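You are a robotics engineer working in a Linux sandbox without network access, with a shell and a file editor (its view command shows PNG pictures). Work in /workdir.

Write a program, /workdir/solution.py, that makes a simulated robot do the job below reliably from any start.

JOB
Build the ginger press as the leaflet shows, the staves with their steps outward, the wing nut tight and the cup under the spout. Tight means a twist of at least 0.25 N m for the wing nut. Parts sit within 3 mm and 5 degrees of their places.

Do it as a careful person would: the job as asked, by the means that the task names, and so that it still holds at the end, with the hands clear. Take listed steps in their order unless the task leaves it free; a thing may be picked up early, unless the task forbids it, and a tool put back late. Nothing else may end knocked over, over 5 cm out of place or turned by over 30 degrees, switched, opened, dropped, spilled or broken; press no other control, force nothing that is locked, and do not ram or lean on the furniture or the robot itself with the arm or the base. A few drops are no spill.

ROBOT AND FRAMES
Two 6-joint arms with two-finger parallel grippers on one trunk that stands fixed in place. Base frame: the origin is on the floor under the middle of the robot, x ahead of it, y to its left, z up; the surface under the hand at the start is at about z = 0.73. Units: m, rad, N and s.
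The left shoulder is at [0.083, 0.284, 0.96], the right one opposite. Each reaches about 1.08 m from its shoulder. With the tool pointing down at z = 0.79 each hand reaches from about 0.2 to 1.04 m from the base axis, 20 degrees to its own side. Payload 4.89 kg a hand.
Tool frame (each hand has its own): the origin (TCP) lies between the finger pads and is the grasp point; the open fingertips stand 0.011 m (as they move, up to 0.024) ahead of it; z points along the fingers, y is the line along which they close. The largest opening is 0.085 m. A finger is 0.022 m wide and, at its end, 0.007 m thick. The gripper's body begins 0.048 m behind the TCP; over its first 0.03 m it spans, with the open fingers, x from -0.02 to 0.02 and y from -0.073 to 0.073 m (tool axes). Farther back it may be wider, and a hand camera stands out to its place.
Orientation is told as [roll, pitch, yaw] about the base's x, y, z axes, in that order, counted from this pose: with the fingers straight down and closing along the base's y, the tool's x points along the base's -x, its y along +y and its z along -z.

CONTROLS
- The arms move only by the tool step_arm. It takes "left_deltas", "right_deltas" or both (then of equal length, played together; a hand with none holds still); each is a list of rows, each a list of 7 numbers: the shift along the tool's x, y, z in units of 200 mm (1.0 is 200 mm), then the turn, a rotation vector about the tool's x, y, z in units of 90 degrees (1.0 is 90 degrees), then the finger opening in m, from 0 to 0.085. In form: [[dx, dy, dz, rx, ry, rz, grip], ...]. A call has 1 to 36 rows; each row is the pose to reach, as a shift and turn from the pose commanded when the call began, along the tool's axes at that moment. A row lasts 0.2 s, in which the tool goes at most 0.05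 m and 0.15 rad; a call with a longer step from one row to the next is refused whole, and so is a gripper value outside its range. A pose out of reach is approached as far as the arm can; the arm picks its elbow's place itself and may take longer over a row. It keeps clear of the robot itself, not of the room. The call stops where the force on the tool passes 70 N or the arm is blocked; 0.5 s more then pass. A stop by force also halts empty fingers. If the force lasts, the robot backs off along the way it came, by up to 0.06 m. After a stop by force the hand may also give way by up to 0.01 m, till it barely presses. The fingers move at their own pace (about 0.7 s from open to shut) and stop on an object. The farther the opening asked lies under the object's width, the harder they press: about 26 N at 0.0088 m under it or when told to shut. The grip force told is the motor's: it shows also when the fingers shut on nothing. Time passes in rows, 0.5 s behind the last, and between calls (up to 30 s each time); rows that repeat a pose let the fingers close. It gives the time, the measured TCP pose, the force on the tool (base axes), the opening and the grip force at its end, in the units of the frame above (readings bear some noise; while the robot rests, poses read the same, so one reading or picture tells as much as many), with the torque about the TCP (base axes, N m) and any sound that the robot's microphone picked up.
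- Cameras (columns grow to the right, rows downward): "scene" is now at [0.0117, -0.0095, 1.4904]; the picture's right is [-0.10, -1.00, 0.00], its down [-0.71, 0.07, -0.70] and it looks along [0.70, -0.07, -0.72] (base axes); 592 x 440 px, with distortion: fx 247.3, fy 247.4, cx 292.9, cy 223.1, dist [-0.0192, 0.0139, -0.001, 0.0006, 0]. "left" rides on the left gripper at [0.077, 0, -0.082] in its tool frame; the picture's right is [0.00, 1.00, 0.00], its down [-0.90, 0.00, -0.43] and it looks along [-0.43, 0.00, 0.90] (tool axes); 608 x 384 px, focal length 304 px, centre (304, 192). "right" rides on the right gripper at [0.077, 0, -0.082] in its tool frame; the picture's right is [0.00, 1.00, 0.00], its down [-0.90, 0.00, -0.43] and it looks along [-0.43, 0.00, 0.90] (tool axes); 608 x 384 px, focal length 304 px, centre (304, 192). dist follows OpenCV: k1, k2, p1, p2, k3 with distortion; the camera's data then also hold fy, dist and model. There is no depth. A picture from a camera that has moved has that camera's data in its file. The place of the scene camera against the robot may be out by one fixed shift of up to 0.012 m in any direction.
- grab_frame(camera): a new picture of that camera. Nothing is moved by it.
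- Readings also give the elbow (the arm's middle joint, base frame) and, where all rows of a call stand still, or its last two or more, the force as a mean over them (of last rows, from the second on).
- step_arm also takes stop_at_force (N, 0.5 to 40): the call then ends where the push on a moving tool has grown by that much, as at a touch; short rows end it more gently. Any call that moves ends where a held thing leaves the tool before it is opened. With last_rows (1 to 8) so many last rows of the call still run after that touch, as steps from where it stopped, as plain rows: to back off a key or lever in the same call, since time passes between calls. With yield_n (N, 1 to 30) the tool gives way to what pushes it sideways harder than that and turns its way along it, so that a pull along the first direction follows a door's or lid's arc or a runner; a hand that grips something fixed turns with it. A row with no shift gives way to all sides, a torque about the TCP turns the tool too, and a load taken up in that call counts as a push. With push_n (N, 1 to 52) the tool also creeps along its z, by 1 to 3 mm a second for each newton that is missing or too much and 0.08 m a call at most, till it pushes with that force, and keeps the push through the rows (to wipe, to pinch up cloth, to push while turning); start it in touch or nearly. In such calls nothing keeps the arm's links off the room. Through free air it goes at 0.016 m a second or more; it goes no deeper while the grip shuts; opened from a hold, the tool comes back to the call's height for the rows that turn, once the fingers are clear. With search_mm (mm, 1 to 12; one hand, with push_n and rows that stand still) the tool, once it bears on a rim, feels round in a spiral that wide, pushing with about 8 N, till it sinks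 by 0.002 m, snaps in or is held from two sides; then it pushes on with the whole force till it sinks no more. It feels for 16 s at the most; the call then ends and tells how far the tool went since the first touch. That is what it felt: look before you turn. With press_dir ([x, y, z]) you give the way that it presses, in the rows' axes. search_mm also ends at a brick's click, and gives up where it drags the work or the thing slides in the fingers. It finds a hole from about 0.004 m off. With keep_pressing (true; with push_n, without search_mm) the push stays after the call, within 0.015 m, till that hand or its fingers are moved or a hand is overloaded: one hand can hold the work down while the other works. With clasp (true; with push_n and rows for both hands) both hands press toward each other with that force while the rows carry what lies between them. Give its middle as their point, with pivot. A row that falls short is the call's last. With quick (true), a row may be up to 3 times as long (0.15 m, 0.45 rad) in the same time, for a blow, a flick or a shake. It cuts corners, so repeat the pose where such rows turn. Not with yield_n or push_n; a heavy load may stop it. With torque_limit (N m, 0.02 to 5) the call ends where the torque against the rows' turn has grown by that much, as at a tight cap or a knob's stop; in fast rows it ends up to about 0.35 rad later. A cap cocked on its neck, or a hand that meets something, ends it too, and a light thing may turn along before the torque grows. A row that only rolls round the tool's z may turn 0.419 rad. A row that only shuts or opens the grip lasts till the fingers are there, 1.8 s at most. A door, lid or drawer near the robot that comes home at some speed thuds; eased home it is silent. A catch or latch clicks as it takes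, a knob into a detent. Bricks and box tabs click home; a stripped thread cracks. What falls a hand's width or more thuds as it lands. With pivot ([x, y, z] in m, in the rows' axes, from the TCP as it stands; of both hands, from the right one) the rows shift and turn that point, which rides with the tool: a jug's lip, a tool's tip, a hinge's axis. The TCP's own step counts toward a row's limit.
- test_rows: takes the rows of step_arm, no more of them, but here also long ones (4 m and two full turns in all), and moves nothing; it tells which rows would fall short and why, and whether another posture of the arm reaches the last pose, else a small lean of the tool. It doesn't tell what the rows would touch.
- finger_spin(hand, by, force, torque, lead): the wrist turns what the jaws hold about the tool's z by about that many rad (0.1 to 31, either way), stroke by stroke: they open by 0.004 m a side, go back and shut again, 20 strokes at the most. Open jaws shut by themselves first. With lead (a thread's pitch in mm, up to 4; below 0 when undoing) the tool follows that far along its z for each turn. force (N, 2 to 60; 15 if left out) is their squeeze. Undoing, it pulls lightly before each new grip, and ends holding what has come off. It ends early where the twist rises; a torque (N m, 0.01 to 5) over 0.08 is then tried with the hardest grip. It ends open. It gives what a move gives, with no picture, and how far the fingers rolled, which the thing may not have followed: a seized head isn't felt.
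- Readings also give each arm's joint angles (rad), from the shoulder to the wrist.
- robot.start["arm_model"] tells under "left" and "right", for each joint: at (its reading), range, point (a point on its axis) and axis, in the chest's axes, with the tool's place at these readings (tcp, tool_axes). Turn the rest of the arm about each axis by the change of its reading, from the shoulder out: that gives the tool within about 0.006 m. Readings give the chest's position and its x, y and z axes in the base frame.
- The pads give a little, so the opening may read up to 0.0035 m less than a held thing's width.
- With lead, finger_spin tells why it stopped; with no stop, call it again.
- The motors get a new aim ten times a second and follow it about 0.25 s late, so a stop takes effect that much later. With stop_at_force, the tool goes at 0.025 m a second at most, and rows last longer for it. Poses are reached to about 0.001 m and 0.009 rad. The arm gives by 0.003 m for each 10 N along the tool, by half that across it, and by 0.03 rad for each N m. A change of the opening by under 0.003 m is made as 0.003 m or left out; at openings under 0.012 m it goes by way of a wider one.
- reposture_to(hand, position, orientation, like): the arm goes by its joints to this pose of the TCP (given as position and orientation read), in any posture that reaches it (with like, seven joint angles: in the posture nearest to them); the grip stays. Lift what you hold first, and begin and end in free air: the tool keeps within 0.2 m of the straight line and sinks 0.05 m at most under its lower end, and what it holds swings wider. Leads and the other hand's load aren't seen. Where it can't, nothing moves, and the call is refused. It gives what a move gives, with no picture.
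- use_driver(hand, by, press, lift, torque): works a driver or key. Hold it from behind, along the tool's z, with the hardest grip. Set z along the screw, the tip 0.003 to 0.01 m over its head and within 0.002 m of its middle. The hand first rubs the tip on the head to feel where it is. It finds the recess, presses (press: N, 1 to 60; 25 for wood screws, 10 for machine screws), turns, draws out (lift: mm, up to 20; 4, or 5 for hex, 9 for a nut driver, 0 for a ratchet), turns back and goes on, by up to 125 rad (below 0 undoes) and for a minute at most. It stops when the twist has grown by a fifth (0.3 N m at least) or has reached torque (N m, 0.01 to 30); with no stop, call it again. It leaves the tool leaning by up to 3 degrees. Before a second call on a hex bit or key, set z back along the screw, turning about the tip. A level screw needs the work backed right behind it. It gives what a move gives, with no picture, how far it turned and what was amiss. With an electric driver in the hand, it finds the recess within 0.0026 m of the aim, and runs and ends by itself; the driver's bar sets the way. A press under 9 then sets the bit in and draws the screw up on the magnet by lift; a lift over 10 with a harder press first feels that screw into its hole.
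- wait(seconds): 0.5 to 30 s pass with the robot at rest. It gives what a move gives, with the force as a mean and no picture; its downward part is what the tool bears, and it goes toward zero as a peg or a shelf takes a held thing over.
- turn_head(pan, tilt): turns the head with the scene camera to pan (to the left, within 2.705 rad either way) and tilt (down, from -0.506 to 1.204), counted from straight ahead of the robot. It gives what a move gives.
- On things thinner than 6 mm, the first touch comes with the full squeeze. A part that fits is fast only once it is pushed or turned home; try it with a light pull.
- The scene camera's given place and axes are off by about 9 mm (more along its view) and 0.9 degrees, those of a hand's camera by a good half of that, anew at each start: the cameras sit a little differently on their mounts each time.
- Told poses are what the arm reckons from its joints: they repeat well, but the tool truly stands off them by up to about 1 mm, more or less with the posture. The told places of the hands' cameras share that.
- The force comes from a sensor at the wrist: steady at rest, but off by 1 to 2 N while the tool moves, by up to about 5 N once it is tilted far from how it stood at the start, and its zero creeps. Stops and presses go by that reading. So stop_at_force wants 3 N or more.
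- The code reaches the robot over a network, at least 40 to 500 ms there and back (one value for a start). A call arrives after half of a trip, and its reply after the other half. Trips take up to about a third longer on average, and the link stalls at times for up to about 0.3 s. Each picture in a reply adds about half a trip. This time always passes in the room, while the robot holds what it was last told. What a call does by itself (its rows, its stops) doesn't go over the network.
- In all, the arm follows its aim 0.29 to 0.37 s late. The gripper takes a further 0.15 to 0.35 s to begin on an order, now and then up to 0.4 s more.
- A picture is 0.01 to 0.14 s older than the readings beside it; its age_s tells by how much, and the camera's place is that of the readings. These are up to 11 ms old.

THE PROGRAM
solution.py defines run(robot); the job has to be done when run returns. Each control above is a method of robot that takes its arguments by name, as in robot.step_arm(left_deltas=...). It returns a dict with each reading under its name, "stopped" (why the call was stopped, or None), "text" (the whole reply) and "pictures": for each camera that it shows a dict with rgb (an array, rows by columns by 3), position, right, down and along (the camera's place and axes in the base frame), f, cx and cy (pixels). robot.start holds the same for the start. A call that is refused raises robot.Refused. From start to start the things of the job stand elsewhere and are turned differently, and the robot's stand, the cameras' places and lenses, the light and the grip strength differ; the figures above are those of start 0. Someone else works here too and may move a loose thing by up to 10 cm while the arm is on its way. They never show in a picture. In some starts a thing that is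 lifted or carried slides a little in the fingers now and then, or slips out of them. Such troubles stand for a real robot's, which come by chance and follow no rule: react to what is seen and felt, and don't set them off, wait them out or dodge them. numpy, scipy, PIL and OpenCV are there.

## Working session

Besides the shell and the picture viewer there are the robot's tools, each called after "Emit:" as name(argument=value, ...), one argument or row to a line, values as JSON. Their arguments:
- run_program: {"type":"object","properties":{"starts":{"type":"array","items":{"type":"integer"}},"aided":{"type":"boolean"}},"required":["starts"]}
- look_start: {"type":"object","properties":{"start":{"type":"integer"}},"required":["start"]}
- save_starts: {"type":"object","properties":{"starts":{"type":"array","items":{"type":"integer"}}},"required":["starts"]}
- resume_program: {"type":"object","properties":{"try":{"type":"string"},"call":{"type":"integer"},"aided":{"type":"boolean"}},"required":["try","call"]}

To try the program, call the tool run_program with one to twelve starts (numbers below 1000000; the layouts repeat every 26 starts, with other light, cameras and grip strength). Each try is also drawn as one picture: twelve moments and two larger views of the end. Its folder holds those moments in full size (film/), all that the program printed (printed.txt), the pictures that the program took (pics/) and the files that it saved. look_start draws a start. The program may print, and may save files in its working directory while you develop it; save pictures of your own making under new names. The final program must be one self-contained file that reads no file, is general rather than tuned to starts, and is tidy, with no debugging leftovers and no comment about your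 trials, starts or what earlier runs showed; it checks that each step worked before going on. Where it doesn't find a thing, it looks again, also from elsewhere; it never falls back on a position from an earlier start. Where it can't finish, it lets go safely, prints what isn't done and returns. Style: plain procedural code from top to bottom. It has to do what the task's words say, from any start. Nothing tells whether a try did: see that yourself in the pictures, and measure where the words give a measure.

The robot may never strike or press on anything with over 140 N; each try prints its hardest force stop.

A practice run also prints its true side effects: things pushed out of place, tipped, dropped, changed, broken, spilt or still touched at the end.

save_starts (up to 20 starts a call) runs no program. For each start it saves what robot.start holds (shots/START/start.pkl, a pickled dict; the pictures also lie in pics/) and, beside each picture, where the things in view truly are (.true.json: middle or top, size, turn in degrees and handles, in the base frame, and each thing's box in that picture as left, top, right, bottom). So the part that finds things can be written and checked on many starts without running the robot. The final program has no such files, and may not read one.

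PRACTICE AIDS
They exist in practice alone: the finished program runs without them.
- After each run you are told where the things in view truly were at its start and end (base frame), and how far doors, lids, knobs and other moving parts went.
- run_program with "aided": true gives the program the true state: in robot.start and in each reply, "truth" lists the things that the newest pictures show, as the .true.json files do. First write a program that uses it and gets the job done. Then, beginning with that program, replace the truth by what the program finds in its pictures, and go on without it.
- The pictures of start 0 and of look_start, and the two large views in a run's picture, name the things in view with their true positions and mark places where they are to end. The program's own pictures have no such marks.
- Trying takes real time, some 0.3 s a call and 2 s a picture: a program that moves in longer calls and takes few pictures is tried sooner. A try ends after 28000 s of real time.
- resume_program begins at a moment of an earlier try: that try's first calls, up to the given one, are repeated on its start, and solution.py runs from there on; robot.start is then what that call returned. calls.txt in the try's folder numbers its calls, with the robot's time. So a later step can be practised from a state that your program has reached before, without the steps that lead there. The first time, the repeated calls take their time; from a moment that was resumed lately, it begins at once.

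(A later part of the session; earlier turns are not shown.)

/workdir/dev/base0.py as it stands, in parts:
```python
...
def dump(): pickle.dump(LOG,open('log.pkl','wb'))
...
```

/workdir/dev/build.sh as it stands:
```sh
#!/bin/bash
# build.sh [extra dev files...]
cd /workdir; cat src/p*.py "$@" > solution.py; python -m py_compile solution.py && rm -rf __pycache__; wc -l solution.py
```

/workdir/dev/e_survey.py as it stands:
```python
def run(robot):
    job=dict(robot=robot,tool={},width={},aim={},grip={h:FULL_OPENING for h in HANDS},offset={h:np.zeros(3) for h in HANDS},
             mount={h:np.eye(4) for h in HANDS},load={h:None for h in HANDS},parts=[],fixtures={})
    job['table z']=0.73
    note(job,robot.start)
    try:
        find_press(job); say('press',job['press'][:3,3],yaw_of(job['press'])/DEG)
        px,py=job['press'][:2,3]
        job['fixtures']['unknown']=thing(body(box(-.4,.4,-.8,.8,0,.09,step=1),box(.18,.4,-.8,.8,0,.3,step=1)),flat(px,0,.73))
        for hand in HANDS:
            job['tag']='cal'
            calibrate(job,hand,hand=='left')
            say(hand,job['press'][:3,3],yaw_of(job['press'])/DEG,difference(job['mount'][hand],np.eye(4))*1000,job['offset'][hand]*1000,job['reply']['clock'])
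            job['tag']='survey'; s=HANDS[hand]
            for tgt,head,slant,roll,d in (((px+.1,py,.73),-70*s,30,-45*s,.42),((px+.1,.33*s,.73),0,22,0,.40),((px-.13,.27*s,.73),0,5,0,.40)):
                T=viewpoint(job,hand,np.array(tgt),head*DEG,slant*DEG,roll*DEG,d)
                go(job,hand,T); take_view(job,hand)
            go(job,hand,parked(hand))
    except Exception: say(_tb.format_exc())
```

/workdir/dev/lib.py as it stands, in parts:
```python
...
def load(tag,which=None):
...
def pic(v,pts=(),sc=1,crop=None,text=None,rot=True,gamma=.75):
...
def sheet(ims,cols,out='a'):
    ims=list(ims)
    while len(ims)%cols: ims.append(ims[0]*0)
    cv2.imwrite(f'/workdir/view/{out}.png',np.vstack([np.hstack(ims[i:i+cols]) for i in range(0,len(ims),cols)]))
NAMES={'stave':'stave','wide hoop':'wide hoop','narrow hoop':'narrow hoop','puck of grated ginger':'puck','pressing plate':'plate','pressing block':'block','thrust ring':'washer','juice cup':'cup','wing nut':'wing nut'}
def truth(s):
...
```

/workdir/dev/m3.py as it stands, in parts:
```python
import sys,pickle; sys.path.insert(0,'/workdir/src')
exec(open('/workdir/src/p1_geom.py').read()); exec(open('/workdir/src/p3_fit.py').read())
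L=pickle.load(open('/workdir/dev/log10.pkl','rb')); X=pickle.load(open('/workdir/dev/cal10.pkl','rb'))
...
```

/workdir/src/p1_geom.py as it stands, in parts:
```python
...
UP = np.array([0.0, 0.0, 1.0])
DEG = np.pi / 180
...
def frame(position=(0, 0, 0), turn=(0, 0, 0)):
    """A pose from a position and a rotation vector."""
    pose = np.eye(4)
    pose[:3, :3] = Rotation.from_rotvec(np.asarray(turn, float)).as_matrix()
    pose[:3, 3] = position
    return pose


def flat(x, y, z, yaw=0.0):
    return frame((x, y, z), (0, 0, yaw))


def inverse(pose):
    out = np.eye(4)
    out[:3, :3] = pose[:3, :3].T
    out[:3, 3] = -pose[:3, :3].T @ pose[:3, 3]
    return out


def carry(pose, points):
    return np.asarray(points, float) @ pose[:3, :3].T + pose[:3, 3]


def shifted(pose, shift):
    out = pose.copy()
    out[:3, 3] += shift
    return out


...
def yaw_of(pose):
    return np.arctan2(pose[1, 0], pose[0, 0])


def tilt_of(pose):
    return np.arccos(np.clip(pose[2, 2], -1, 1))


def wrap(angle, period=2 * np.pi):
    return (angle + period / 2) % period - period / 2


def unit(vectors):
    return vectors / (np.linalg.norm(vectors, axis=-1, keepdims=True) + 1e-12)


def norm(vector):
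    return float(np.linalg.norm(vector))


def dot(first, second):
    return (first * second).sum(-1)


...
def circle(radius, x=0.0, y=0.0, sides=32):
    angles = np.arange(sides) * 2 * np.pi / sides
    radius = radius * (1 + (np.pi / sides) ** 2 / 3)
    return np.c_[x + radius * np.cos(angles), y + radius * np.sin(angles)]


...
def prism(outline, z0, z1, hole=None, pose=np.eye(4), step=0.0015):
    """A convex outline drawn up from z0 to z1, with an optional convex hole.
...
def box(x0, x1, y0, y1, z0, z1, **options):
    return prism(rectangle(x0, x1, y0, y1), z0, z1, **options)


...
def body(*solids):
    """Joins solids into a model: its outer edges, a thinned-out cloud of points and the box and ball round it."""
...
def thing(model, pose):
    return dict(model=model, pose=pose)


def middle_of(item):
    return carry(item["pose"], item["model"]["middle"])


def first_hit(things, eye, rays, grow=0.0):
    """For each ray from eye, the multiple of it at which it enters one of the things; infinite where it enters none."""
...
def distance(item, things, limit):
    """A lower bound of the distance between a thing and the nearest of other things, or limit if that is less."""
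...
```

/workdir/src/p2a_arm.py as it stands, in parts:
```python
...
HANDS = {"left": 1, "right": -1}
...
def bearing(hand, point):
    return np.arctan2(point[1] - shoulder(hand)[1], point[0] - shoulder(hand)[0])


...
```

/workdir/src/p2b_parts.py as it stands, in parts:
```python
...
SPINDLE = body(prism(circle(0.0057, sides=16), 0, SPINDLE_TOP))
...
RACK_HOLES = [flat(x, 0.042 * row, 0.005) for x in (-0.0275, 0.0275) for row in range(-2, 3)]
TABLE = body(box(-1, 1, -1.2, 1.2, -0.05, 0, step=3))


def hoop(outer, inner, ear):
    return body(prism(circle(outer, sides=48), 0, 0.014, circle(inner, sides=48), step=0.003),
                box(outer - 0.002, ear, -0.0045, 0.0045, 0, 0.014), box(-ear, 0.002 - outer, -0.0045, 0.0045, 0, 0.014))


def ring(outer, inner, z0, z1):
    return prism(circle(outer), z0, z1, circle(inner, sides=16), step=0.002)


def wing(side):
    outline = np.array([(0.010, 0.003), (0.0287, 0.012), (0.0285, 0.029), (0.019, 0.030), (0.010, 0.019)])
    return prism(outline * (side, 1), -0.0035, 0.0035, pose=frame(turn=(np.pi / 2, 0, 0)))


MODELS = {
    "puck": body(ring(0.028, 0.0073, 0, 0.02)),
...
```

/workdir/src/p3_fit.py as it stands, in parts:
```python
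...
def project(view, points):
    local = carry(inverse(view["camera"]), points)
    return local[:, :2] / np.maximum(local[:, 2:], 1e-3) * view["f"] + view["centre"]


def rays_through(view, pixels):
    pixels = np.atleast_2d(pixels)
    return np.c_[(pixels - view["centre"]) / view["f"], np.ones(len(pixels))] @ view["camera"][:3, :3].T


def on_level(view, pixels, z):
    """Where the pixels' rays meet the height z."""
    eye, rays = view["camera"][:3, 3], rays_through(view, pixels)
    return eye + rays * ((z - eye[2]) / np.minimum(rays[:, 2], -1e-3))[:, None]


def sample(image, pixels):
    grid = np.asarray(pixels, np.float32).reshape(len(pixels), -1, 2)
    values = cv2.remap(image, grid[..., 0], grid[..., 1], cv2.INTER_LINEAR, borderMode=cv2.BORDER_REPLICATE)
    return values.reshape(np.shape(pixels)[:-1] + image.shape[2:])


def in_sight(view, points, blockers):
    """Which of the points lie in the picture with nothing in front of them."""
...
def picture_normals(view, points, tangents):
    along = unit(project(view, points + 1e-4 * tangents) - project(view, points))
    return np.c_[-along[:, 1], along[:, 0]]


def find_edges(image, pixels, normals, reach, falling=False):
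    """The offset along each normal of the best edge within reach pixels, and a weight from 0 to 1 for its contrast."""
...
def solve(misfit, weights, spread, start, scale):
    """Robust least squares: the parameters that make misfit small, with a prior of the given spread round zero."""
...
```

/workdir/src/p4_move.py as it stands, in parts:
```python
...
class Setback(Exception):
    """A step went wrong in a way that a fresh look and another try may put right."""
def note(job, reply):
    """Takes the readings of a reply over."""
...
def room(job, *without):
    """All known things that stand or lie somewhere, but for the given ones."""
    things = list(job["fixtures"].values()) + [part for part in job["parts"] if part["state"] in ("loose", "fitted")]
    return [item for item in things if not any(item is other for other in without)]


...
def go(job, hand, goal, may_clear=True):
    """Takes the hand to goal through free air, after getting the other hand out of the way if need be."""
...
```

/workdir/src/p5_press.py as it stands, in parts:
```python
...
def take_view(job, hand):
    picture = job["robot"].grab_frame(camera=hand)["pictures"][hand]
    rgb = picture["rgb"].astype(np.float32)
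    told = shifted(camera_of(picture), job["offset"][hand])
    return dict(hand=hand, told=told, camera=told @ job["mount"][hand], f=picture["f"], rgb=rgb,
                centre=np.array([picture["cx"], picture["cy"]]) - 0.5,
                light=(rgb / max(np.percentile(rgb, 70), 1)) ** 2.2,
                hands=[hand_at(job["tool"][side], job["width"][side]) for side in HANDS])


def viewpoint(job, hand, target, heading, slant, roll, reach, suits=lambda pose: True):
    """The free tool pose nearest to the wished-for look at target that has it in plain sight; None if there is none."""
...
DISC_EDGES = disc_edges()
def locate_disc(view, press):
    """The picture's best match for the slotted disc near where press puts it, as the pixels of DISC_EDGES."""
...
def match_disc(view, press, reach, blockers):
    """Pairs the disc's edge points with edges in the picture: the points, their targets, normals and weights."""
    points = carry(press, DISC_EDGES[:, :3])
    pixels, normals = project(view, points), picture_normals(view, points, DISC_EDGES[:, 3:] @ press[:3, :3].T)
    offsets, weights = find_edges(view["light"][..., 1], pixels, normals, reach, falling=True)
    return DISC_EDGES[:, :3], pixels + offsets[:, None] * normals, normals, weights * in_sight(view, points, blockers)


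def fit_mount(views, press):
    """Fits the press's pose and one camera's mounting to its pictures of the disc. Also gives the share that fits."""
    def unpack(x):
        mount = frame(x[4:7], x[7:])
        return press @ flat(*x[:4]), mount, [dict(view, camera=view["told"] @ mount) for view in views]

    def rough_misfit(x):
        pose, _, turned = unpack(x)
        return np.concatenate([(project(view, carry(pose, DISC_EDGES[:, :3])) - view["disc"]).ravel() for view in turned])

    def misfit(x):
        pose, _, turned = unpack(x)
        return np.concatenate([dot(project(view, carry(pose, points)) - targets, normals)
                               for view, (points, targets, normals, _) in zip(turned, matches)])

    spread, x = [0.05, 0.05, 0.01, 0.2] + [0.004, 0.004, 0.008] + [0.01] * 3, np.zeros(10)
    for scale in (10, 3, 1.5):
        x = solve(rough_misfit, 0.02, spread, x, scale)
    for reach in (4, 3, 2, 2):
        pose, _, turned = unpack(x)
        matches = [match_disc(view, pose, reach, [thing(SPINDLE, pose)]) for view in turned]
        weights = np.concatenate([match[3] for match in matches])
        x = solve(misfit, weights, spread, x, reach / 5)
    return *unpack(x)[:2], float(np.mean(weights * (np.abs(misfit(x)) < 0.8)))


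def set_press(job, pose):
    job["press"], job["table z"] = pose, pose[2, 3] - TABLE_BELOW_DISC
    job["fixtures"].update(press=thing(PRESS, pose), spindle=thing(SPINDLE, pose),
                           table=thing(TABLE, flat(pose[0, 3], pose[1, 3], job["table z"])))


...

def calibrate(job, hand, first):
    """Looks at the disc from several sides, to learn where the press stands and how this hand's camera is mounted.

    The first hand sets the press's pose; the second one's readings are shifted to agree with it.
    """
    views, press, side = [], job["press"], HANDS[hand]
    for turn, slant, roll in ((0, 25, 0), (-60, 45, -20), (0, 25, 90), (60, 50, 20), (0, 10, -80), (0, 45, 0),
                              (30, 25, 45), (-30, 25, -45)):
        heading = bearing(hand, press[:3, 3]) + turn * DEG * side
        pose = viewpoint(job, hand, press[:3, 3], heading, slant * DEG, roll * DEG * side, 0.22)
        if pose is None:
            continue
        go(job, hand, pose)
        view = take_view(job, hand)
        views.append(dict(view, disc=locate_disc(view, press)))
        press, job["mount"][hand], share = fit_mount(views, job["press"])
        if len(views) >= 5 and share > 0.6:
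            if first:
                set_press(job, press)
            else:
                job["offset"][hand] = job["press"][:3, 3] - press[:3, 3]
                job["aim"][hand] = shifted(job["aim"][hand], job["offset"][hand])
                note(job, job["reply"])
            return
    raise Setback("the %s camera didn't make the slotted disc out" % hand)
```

```bash
cd /workdir && python - <<'E'
s=open('src/p2b_parts.py').read()
a=s.index('MODELS = {')
s=s[:a]+'''def rests(model, *turns):
    """Ways to lie on a level top: the model turned by these (roll, pitch) angles in degrees, round its middle."""
    poses = []
    for turn in turns:
        pose = frame(turn=Rotation.from_euler("xy", turn, degrees=True).as_rotvec()) @ frame(-model["middle"])
        poses.append(shifted(pose, -UP * carry(pose, model["edges"][:, :3])[:, 2].min()))
    return poses


def kind(solids, colour, turns, grips, *ways):
    """A kind of part.

    colour: hue, its tolerance and the least saturation. turns: in how many turns about its axis it is the same
    (ROUND for any). grips: point, closing direction, width and cost of each place to hold it. ways: other ways to lie.
    """
    model = body(*solids)
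    return dict(model=model, colour=colour, turns=turns, grips=grips, rests=rests(model, (0, 0), *ways))


def across(width, heights, x=0.0, axis=(0, 1, 0), cost=0.0):
    """Grips at several heights, the best first."""
    return [((x, 0, z), axis, width, cost + 0.35 * rank) for rank, z in enumerate(heights)]


def hoop(outer, inner, ear):
    solids = [prism(circle(outer, sides=48), 0, 0.014, circle(inner, sides=48), step=0.003),
              box(outer - 0.002, ear, -0.0045, 0.0045, 0, 0.014), box(-ear, 0.002 - outer, -0.0045, 0.0045, 0, 0.014)]
    grips = across(0.009, (0.006, 0.009), ear - 0.004) + across(0.009, (0.006, 0.009), ear - 0.007)
    for angle in np.arange(45, 136, 22.5) * DEG:
        outward = np.array([np.cos(angle), np.sin(angle), 0])
        grips.append((outward * (outer + inner - 0.0015) / 2 + 0.008 * UP, outward, 0.0062, 0.6))
    return kind(solids, None, 2, grips)


ROUND = 24
KINDS = {
    "puck": kind([ring(0.028, 0.0073, 0, 0.02)], (75, 11, 0.2), ROUND, across(0.056, (0.008, 0.011, 0.014)), (90, 0)),
    "stave": kind([box(-0.0055, 0.0055, -0.00825, 0.00825, 0, 0.058), box(-0.0055, 0.0011, -0.00825, 0.00825, 0.058, 0.078)],
                  (54, 15, 0.35), 1, across(0.0165, (0.066, 0.069, 0.072, 0.075), -0.0022)
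                  + across(0.0066, (0.066, 0.069, 0.072, 0.075), -0.0022, (1, 0, 0)), (90, 0), (-90, 0), (0, 90), (0, -90)),
    "wide hoop": hoop(0.0503, 0.0457, 0.067),
    "narrow hoop": hoop(0.0456, 0.0409, 0.062),
    "plate": kind([ring(0.0304, 0.0064, 0, 0.011), ring(0.017, 0.0064, 0.011, 0.0275)], (56, 12, 0.25), ROUND,
                  across(0.034, (0.019, 0.022, 0.0245)) + across(0.0608, (0.0055, 0.008), cost=0.5), (180, 0), (129, 0)),
    "block": kind([box(-0.025, 0.025, -0.014, 0.014, 0, 0.016, hole=circle(0.0065, sides=16))], (36, 16, 0.22), 2,
                  across(0.028, (0.007, 0.01, 0.012)) + across(0.05, (0.007, 0.01, 0.012), 0, (1, 0, 0), 0.3), (90, 0), (0, 90)),
    "washer": kind([ring(0.014, 0.0066, 0, 0.011)], (67, 14, 0.3), ROUND, across(0.028, (0.0055, 0.007, 0.0085)), (90, 0)),
    "wing nut": kind([ring(0.012, 0.006, 0, 0.02), wing(1), wing(-1)], (0, 16, 0.45), 2,
                     across(0.024, (0.012, 0.015)) + across(0.0574, (0.019, 0.023), 0, (1, 0, 0), 0.2)
                     + [((0, 0, 0.011), (0, 0, 1), 0.022, 1.5)], (90, 0), (180, 0)),
    "cup": kind([ring(0.024, 0.0215, 0.003, 0.044), prism(circle(0.024), 0, 0.003)], (-45, 24, 0.35), ROUND,
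                across(0.048, (0.026, 0.033)), (90, 0), (180, 0)),
}
STAVE = KINDS["stave"]["model"]


def part(name, pose):
    """A part's record. Its state is loose, held, lost or fitted."""
    return dict(name=name, model=KINDS[name]["model"], pose=pose, state="loose")
'''
a=s.index('def hoop(outer'); b=s.index('def ring(')
s=s[:a]+s[b:]
s=s.replace('TABLE = body(','''RACK_COLOUR = (46, 22, 0.25)
LEAFLET = body(box(0, 0.003, -0.212, 0.212, 0, 0.298, pose=frame(turn=(0, 26 * DEG, 0)), step=0.006))
TABLE = body(''')
open('src/p2b_parts.py','w').write(s)

s=open('src/p3_fit.py').read()
s+='''

def colour_mask(view, colour):
    """How much each pixel has this colour, from 0 to 1, with the greys of the picture taken as neutral."""
    if "hue" not in view:
        rgb = cv2.GaussianBlur(view["rgb"], (0, 0), 0.8)
        dull = (np.ptp(rgb, axis=2) < 0.3 * rgb.max(2)) & (rgb.max(2) > 0.5 * np.percentile(rgb, 80))
        rgb = rgb / np.median(rgb[dull] if dull.any() else rgb.reshape(-1, 3), 0)
        warm, yellow = rgb[..., 0] - rgb[..., 1], rgb[..., 1] - rgb[..., 2]
        view.update(hue=np.arctan2(yellow, warm) / DEG, saturation=np.hypot(warm, yellow) / (rgb.mean(2) + 0.25))
    hue, tolerance, least = colour
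    return np.float32(np.clip((tolerance - np.abs(wrap(view["hue"] - hue, 360))) / 6 + 0.5, 0, 1)
                      * np.clip(2 * view["saturation"] / least - 1.2, 0, 1))


def visible_edges(view, item, blockers):
    """The thing's edge points in plain sight: their rows, pixels, normals in the picture and which lie on its outline.

    On the outline the normal points away from the thing.
    """
    edges, pose, eye = item["model"]["edges"], item["pose"], view["camera"][:3, 3]
    towards = unit(carry(inverse(pose), eye) - edges[:, :3])
    first, second = dot(edges[:, 6:9], towards), dot(edges[:, 9:12], towards)
    rows = np.flatnonzero((first * second < 0) | ((np.minimum(first, second) > 0.12) & (edges[:, 12] > 0)))
    points = carry(pose, edges[rows, :3])
    seen = (first_hit([item], eye, points - eye, -0.0002) > 0.999) & in_sight(view, points, blockers)
    rows, points = rows[seen], points[seen]
    pixels, normals = project(view, points), picture_normals(view, points, edges[rows, 3:6] @ pose[:3, :3].T)
    behind, ahead = (np.isfinite(first_hit([item], eye, rays_through(view, pixels + way * normals))) for way in (-1.5, 1.5))
    normals[ahead & ~behind] *= -1
    return rows, pixels, normals, ahead != behind


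def match_edges(view, item, reach, blockers, mask=None):
    """Pairs the thing's edge points with edges in the picture: the points, their targets, normals and weights.

    With a mask of the thing's colour only its outline is paired, with the mask's border.
    """
    rows, pixels, normals, outline = visible_edges(view, item, blockers)
    if mask is not None:
        rows, pixels, normals, outline = rows[outline], pixels[outline], normals[outline], outline[outline]
    if not len(rows):
        return np.zeros((0, 3)), pixels, normals, np.zeros(0)
    offsets, weights = find_edges(view["light"] if mask is None else mask, pixels, normals, reach, mask is not None)
    return item["model"]["edges"][rows, :3], pixels + offsets[:, None] * normals, normals, weights * np.where(outline, 1, 0.6)


def fit_pose(views, item, blockers, spread, colour=None, axes=None, reaches=(7, 4, 2.5, 1.5)):
    """Fits the thing's pose to the pictures. Gives the thing at that pose and the share of its edges that were found.

    spread tells how far it may plausibly be shifted and turned, in the given axes (by default upright, at its middle).
    """
    axes = frame(middle_of(item)) if axes is None else axes
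    inside = inverse(axes) @ item["pose"]
    masks = [colour and colour_mask(view, colour) for view in views]

    def posed(x):
        return dict(item, pose=axes @ frame(x[:3], x[3:]) @ inside)

    def misfit(x):
        pose = posed(x)["pose"]
        return np.concatenate([dot(project(view, carry(pose, points)) - targets, normals)
                               for view, (points, targets, normals, _) in zip(views, matches)])

    x, share = np.zeros(6), 0.0
    for reach in reaches:
        matches = [match_edges(view, posed(x), reach, blockers, mask if reach > 3 else None) for view, mask in zip(views, masks)]
        weights = np.concatenate([match[3] for match in matches])
        if len(weights) < 12:
            return item, 0.0
        x = solve(misfit, weights, spread, x, max(0.4, reach / 4))
        share = np.mean(np.minimum(weights / 0.6, 1) * (np.abs(misfit(x)) < 0.7))
    return posed(x), float(share)


def window(view, item, blockers, mask):
    """Rays round the thing's place, the mask's values there, and how far each ray gets before something else hides it."""
    eye, middle = view["camera"][:3, 3], middle_of(item)
    size = 1.3 * item["model"]["radius"] * view["f"] / max((middle - eye) @ view["camera"][:3, 2], 0.04)
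    pixels = project(view, middle[None]) + size * np.mgrid[-1:1:36j, -1:1:36j].reshape(2, -1).T
    rays = rays_through(view, pixels)
    hidden = np.minimum(first_hit(view["hands"], eye, rays, 0.002), first_hit(blockers, eye, rays, 0.002))
    hidden[np.any((pixels < 0) | (pixels > np.array(mask.shape[::-1]) - 1), axis=1)] = 0
    return rays, sample(mask, pixels), hidden


def overlap(view, item, rays, values, hidden):
    """How well the thing's outline and the coloured patch agree, from 0 to 1, and the share of the thing in sight."""
    depth = first_hit([item], view["camera"][:3, 3], rays)
    seen = depth < hidden + 0.003
    stray = values[np.isinf(depth) & np.isinf(hidden)].sum()
    return values[seen].sum() / (seen.sum() + stray + 1), seen.sum() / (np.isfinite(depth).sum() + 1)


def evidence(views, item, blockers, colour):
    """The overlap over several pictures, each counted by how much of the thing it shows."""
    scores = np.array([overlap(view, item, *window(view, item, blockers, colour_mask(view, colour))) for view in views])
    return float(scores[:, 0] @ scores[:, 1] ** 2 / ((scores[:, 1] ** 2).sum() + 0.05))
'''
open('src/p3_fit.py','w').write(s)

s=open('src/p5_press.py').read()
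s=s.replace('''camera=told @ job["mount"][hand], f=picture["f"], rgb=rgb,''','''camera=told @ job["mount"][hand], rgb=rgb,
                told_f=picture["f"], f=picture["f"] * job["zoom"][hand],''')
a=s.index('def fit_mount('); b=s.index('def set_press(')
s=s[:a]+'''def remounted(view, mount, zoom):
    return dict(view, camera=view["told"] @ mount, f=view["told_f"] * zoom)


def fit_mount(views, press):
    """Fits the press's pose and one camera's mounting and zoom to its pictures. Also gives the share of edges found."""
    def unpack(x):
        return press @ flat(*x[:4]), [remounted(view, frame(x[4:7], x[7:10]), 1 + x[10]) for view in views]

    def rough_misfit(x):
        pose, turned = unpack(x)
        return np.concatenate([(project(view, carry(pose, DISC_EDGES[:, :3])) - view["disc"]).ravel()
                               for view in turned if "disc" in view])

    def misfit(x):
        pose, turned = unpack(x)
        return np.concatenate([dot(project(view, carry(pose, points)) - targets, normals)
                               for view, (points, targets, normals, _) in zip(turned, matches)])

    spread, x = [0.05, 0.05, 0.01, 0.2, 0.004, 0.004, 0.008, 0.01, 0.01, 0.01, 0.004], np.zeros(11)
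    for scale in (10, 3, 1.5):
        x = solve(rough_misfit, 0.02, spread, x, scale)
    for reach in (4, 3, 2, 2):
        pose, turned = unpack(x)
        matches = [match_disc(view, pose, reach, [thing(SPINDLE, pose)]) for view in turned]
        weights = np.concatenate([match[3] for match in matches])
        x = solve(misfit, weights, spread, x, reach / 5)
    found = (weights * (np.abs(misfit(x)) < 0.8)).reshape(len(views), -1).mean(1)
    return unpack(x)[0], frame(x[4:7], x[7:10]), 1 + x[10], found


'''+s[b:]
a=s.index('def calibrate(')
s=s[:a]+'''def calibrate(job, hand, first):
    """Looks at the disc from several sides, to learn where the press stands and how this hand's camera is mounted.

    The first hand sets the press's pose; the second one's readings are shifted to agree with it.
    """
    views, press, side = [], job["press"], HANDS[hand]
    for turn, slant, roll, aside in ((0, 25, 0, 0), (-60, 45, -20, 0.14), (0, 25, 90, 0), (60, 50, 20, -0.14), (0, 10, -80, 0),
                                     (0, 45, 0, 0), (30, 25, 45, 0), (-30, 25, -45, 0)):
        heading = bearing(hand, press[:3, 3]) + turn * DEG * side
        target = carry(flat(*press[:3, 3], heading), (0, aside * side, 0))
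        pose = viewpoint(job, hand, target, heading, slant * DEG, roll * DEG * side, 0.24)
        if pose is None:
            continue
        go(job, hand, pose)
        view = take_view(job, hand)
        views.append(dict(view, disc=locate_disc(view, press)))
        press, job["mount"][hand], job["zoom"][hand], found = fit_mount(views, job["press"])
        if (found > 0.5).sum() >= 5:
            if first:
                set_press(job, press)
            else:
                job["offset"][hand] = job["press"][:3, 3] - press[:3, 3]
                job["aim"][hand] = shifted(job["aim"][hand], job["offset"][hand])
                note(job, job["reply"])
            return
    raise Setback("the %s camera didn't make the slotted disc out" % hand)
'''
s=s.replace('''def fit_mount(views, press):
    """Fits the press's pose and one camera's mounting and zoom to its pictures. Also gives the share of edges found."""''','''def fit_mount(views, press):
    """Fits the press's pose and one camera's mounting and zoom to its pictures; gives each one's share of edges found."""''')
s=s.replace('''- view["disc"]).ravel()
                               for view in turned if "disc" in view])''','''- view["disc"]).ravel() for view in turned])''')
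open('src/p5_press.py','w').write(s)
E
cat > src/p6_see.py <<'E'


# ---------------------------------------------------------------- finding the parts

LYING = (0.015, 0.015, 0.0003, 0.003, 0.003, 0.3)
MAP_STEP = 0.002


def uncovered(view, things):
    """A mask of the pixels that show neither the hands nor any of the things."""
    height, width = view["rgb"].shape[:2]
    rays = rays_through(view, np.mgrid[1.5:height:4, 1.5:width:4].reshape(2, -1).T[:, ::-1])
    eye = view["camera"][:3, 3]
    free = np.isinf(first_hit(view["hands"], eye, rays, 0.003)) & np.isinf(first_hit(things, eye, rays, 0.004))
    return cv2.resize(np.float32(free).reshape(height // 4, width // 4), (width, height))


def table_map(job, view, z, things):
    """The picture as a map of the level z round the press: the grid, its log brightness and where that is to be seen."""
    xs, ys = job["press"][0, 3] + np.arange(-0.36, 0.42, MAP_STEP), np.arange(-0.8, 0.8, MAP_STEP)
    grid = np.stack(np.meshgrid(xs, ys, [z], indexing="ij"), -1)[:, :, 0]
    pixels = np.clip(project(view, grid.reshape(-1, 3)), -10, 2000).reshape(len(xs), len(ys), 2)
    free = uncovered(view, things)
    free[[0, -1]], free[:, [0, -1]] = 0, 0
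    return grid, sample(np.log(view["rgb"].mean(2) + 10), pixels), np.float32(sample(free, pixels) > 0.9)


def standing(job, *without):
    """The things that may hide a part."""
    return room(job, job["fixtures"]["table"], *without)


def find_leaflet(job, views):
    """Places the leaflet by its white lower edge; None if that doesn't show."""
    maps = [table_map(job, view, job["table z"], [job["fixtures"]["press"], job["fixtures"]["spindle"]]) for view in views]
    grid, steps, seen = maps[0][0], 0, 0
    for _, brightness, free in maps:
        free = free * np.roll(free, 3, 0) * np.roll(free, -3, 0)
        steps, seen = steps + np.clip(np.roll(brightness, -2, 0) - np.roll(brightness, 3, 0), 0, 0.25) * free, seen + free
    edge = np.float32((steps - 0.1 * seen) / (seen + 0.5))
    edge[grid[..., 0] < job["press"][0, 3] + 0.09] = 0
    best = (0.0, None)
    for yaw in np.arange(-30, 30.1, 1.0) * DEG:
        kernel = np.zeros((141, 281), np.float32)
        along = np.arange(-130, 131)
        rows, columns = np.round([70 - along * np.sin(yaw), 140 + along * np.cos(yaw)]).astype(int)
        kernel[rows, columns] = np.where(np.abs(along) * MAP_STEP < 0.21, 1, -1)
        _, score, _, (column, row) = cv2.minMaxLoc(cv2.filter2D(edge, -1, kernel, borderType=cv2.BORDER_CONSTANT))
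        best = max(best, (score, flat(*grid[row, column], yaw)), key=lambda entry: entry[0])
    return best[1] if best[0] > 6 else None


def patch_guesses(job, view, model, colour, ways, turns, things):
    """A pose for each patch of the colour that is about the model's size: the way to lie whose outline suits it best."""
    mask = colour_mask(view, colour)
    patches = cv2.morphologyEx(np.uint8(mask * uncovered(view, things) > 0.5), cv2.MORPH_CLOSE, np.ones((3, 3)))
    _, _, stats, centres = cv2.connectedComponentsWithStats(patches)
    guesses = []
    for area, centre in zip(stats[1:, 4], centres[1:]):
        spot = on_level(view, centre, job["table z"] + model["middle"][2])[0]
        size = model["radius"] * view["f"] / ((spot - view["camera"][:3, 3]) @ view["camera"][:3, 2])
        if not (0.15 * size ** 2 < area < 5 * size ** 2 and np.all(np.abs(spot[:2] - (job["press"][0, 3], 0)) < (0.4, 0.8))):
            continue
        sight, options = window(view, thing(model, frame(spot - model["middle"])), things, mask), []
        for number, way in enumerate(ways):
            spot = on_level(view, centre, job["table z"] + carry(way, model["middle"])[2])[0]
            for yaw in np.arange(0, 360 / (turns if number == 0 else 1), 15) * DEG:
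                item = thing(model, flat(spot[0], spot[1], job["table z"], yaw) @ way)
                options.append((overlap(view, item, *sight)[0], number, item))
        options.sort(key=lambda option: -option[0])
        guesses += [item for score, _, item in options[:3] if score > 0.4]
    return guesses


def ring_guesses(job, view, name, things):
    """Poses for a hoop where the picture shows a circle of its size, turned so that its ears lie on edges."""
    model = KINDS[name]["model"]
    grid, brightness, free = table_map(job, view, job["table z"] + model["high"][2], things)
    slope = cv2.Sobel(brightness, cv2.CV_32F, 0, 1) + 1j * cv2.Sobel(brightness, cv2.CV_32F, 1, 0)
    lines = slope ** 2 / (np.abs(slope) ** 2 + 0.2) * free
    offsets = np.mgrid[-30:31, -30:31] * MAP_STEP
    band = np.abs(np.hypot(*offsets) - model["high"][1] + 0.0023) < 0.004
    kernel = np.exp(2j * np.arctan2(offsets[1], offsets[0])) * band / band.sum()
    score = sum(cv2.filter2D(np.float32(pick(lines)), -1, np.float32(pick(kernel))) for pick in (np.real, np.imag))
    ears = model["edges"][(np.abs(model["edges"][:, 0]) > model["high"][1] + 0.003) & (model["edges"][:, 8] > 0)]
    guesses = []
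    for _ in range(3):
        _, peak, _, (column, row) = cv2.minMaxLoc(score)
        if peak < 0.2:
            break
        score[max(row - 10, 0):row + 11, max(column - 10, 0):column + 11] = 0
        poses = [flat(*grid[row, column, :2], job["table z"], yaw) for yaw in np.arange(0, 180, 3) * DEG]
        strengths = []
        for pose in poses:
            cells = (carry(pose, ears[:, :3])[:, :2] - grid[0, 0, :2]) / MAP_STEP
            found = sample(np.float32(np.dstack([lines.real, lines.imag])), cells[:, ::-1]) @ (1, 1j)
            strengths.append(np.real(found / (ears[:, 9:12] @ pose[:2, :3].T @ (1, 1j)) ** 2).mean())
        guesses.append(thing(model, poses[np.argmax(strengths)]))
    return guesses


def hoop_evidence(views, item, blockers, dark, share):
    """The share of a hoop's edges that were found, if its top is as dark or as bright as this hoop's should be."""
    angles = np.arange(40) * 9 * DEG
    top = np.c_[np.cos(angles), np.sin(angles), 0 * angles] * (item["model"]["high"][1] - 0.0023) + 0.014 * UP
    top, shades = carry(item["pose"], top), []
    for view in views:
        seen = top[in_sight(view, top, blockers)]
        if len(seen):
            shades.extend(sample(view["light"][..., 1], project(view, seen)))
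    return share if len(shades) > 12 and (np.median(shades) < 0.16) == dark else 0.0


def judge(views, name, item, blockers, spread=LYING, **options):
    """Fits a part to the pictures from a guess. Gives its pose and how sure that is, from 0 to 1."""
    colour = KINDS[name]["colour"]
    item, share = fit_pose(views, item, blockers, spread, colour, **options)
    if colour is None:
        return item["pose"], hoop_evidence(views, item, blockers, name == "wide hoop", share)
    return item["pose"], float(np.sqrt(share * evidence(views, item, blockers, colour)))


def search(job, views, name, *without):
    """All poses at which the pictures show an unknown part of this kind, the surest first."""
    sort, things, found = KINDS[name], standing(job, *without), []
    for view in views:
        if sort["colour"] is None:
            guesses = ring_guesses(job, view, name, things)
        else:
            guesses = patch_guesses(job, view, sort["model"], sort["colour"], sort["rests"], sort["turns"], things)
        for item in guesses:
            showing = [other for other in views if in_sight(other, middle_of(item)[None], things)[0] or other is view]
            item = fit_pose([view], item, things, LYING, sort["colour"], reaches=(7, 4))[0]
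            pose, sureness = judge(showing, name, item, things)
            if sureness > 0.5 and distance(thing(sort["model"], pose), things, 0.0) > -0.003:
                found.append((sureness, pose))
    poses = []
    for _, pose in sorted(found, key=lambda entry: -entry[0]):
        if all(norm(carry(pose, sort["model"]["middle"]) - carry(other, sort["model"]["middle"])) > 0.025 for other in poses):
            poses.append(pose)
    return poses
E
cat > dev/dbg.py <<'E'


import pickle as _pk, time as _tm, traceback as _tb
_N=[0]; _TRUTH=[None]
def say(*a):
    with open('out.txt','a') as f: print(*[np.round(x,4).tolist() if isinstance(x,(np.ndarray,float)) else x for x in a],file=f)
class Spy:
    def __init__(s,r): s.r=r; s.Refused=r.Refused; s.start=r.start; s.n=0
    def __getattr__(s,k):
        def f(**kw):
            out=getattr(s.r,k)(**kw); s.n+=1
            if k=='grab_frame': _TRUTH[0]=out.get('truth')
            elif out.get('stopped') or any(w in out['text'] for w in ('thud','click','crack','short','sound')): say('   #',s.n,k,'STOP' if out.get('stopped') else '',out['text'][:260].split('\n')[0])
            return out
        return f
_take_view=take_view
def take_view(job,hand):
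    v=_take_view(job,hand); v['n']=_N[0]; _N[0]+=1
    strip=lambda p:{k:x for k,x in p.items() if k in('name','pose','state','in hand')}
    with open('views.pkl','ab') as f:
        _pk.dump(dict(n=v['n'],hand=hand,told=v['told'],camera=v['camera'],f=v['f'],told_f=v['told_f'],centre=v['centre'],rgb=cv2.imencode('.png',v['rgb'].astype(np.uint8))[1],
                      tool=dict(job['tool']),width=dict(job['width']),press=job.get('press'),clock=job['reply']['clock'],tag=job.get('tag'),truth=_TRUTH[0],call=job['robot'].n,
                      parts=[strip(p) for p in job['parts']],fixtures={k:x['pose'] for k,x in job['fixtures'].items()},offset=dict(job['offset']),mount=dict(job['mount']),zoom=dict(job['zoom'])),f)
    return v
E
python - <<'E'
s=open('/workdir/dev/e_survey.py').read()
s=s.replace("job=dict(robot=robot,","robot=Spy(robot); job=dict(robot=robot,zoom={h:1.0 for h in HANDS},").replace("job['offset'][hand]*1000,","job['offset'][hand]*1000,job['zoom'][hand],")
a=s.index("            for tgt,head"); b=s.index("                T=viewpoint")
s=s[:a]+"            for tgt,head,slant,roll,d in (((px+.15,py,.73),-65*s,30,-45*s,.42),((px+.1,.36*s,.73),0,15,0,.40),((px-.12,.36*s,.73),0,5,0,.40),((px-.15,.06*s,.73),-20*s,10,0,.36)):\n"+s[b:]
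open('/workdir/dev/e_survey.py','w').write(s)
E
dev/build.sh dev/dbg.py dev/e_survey.py
cat > dev/t6.py <<'E'
exec(open('/workdir/dev/lib.py').read())
vs=load('010_start25',['survey']); job=dict(parts=[],fixtures={}); set_press(job,vs[-1]['press'])
t=time.time(); L=find_leaflet(job,vs); print(L[:3,3],yaw_of(L)/DEG,time.time()-t); job['fixtures']['leaflet']=thing(LEAFLET,L)
for name in KINDS:
    if name=='stave': continue
    t=time.time(); P=search(job,vs,name); print(name,[(carry(p,KINDS[name]['model']['middle']).round(4).tolist(),round(yaw_of(p)/DEG),round(tilt_of(p)/DEG)) for p in P],round(time.time()-t,1))
    job['parts']+=[part(name,p) for p in P]
sheet([pic(v,[visible_edges(v,p,[])[1] for p in job['parts']+[job['fixtures']['leaflet']]]) for v in vs],3)
E
python dev/t6.py
```

```text
1104 solution.py
[ 1.11239334 -0.05        0.73122753] -2.0 0.9087207317352295
puck [([0.9299, -0.274, 0.7408], -4, 0), ([0.719, -0.0476, 0.7409], -2, 0)] 1.2
wide hoop [] 1.6
narrow hoop [([0.8181, 0.3849, 0.7379], 89, 0)] 1.7
plate [([1.0237, -0.1561, 0.7451], 6, 0)] 1.5
block [] 0.9
washer [([0.8099, -0.3677, 0.7365], -5, 0)] 2.1
wing nut [([0.8468, -0.2945, 0.7429], -15, 90)] 1.0
cup [] 0.4
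```

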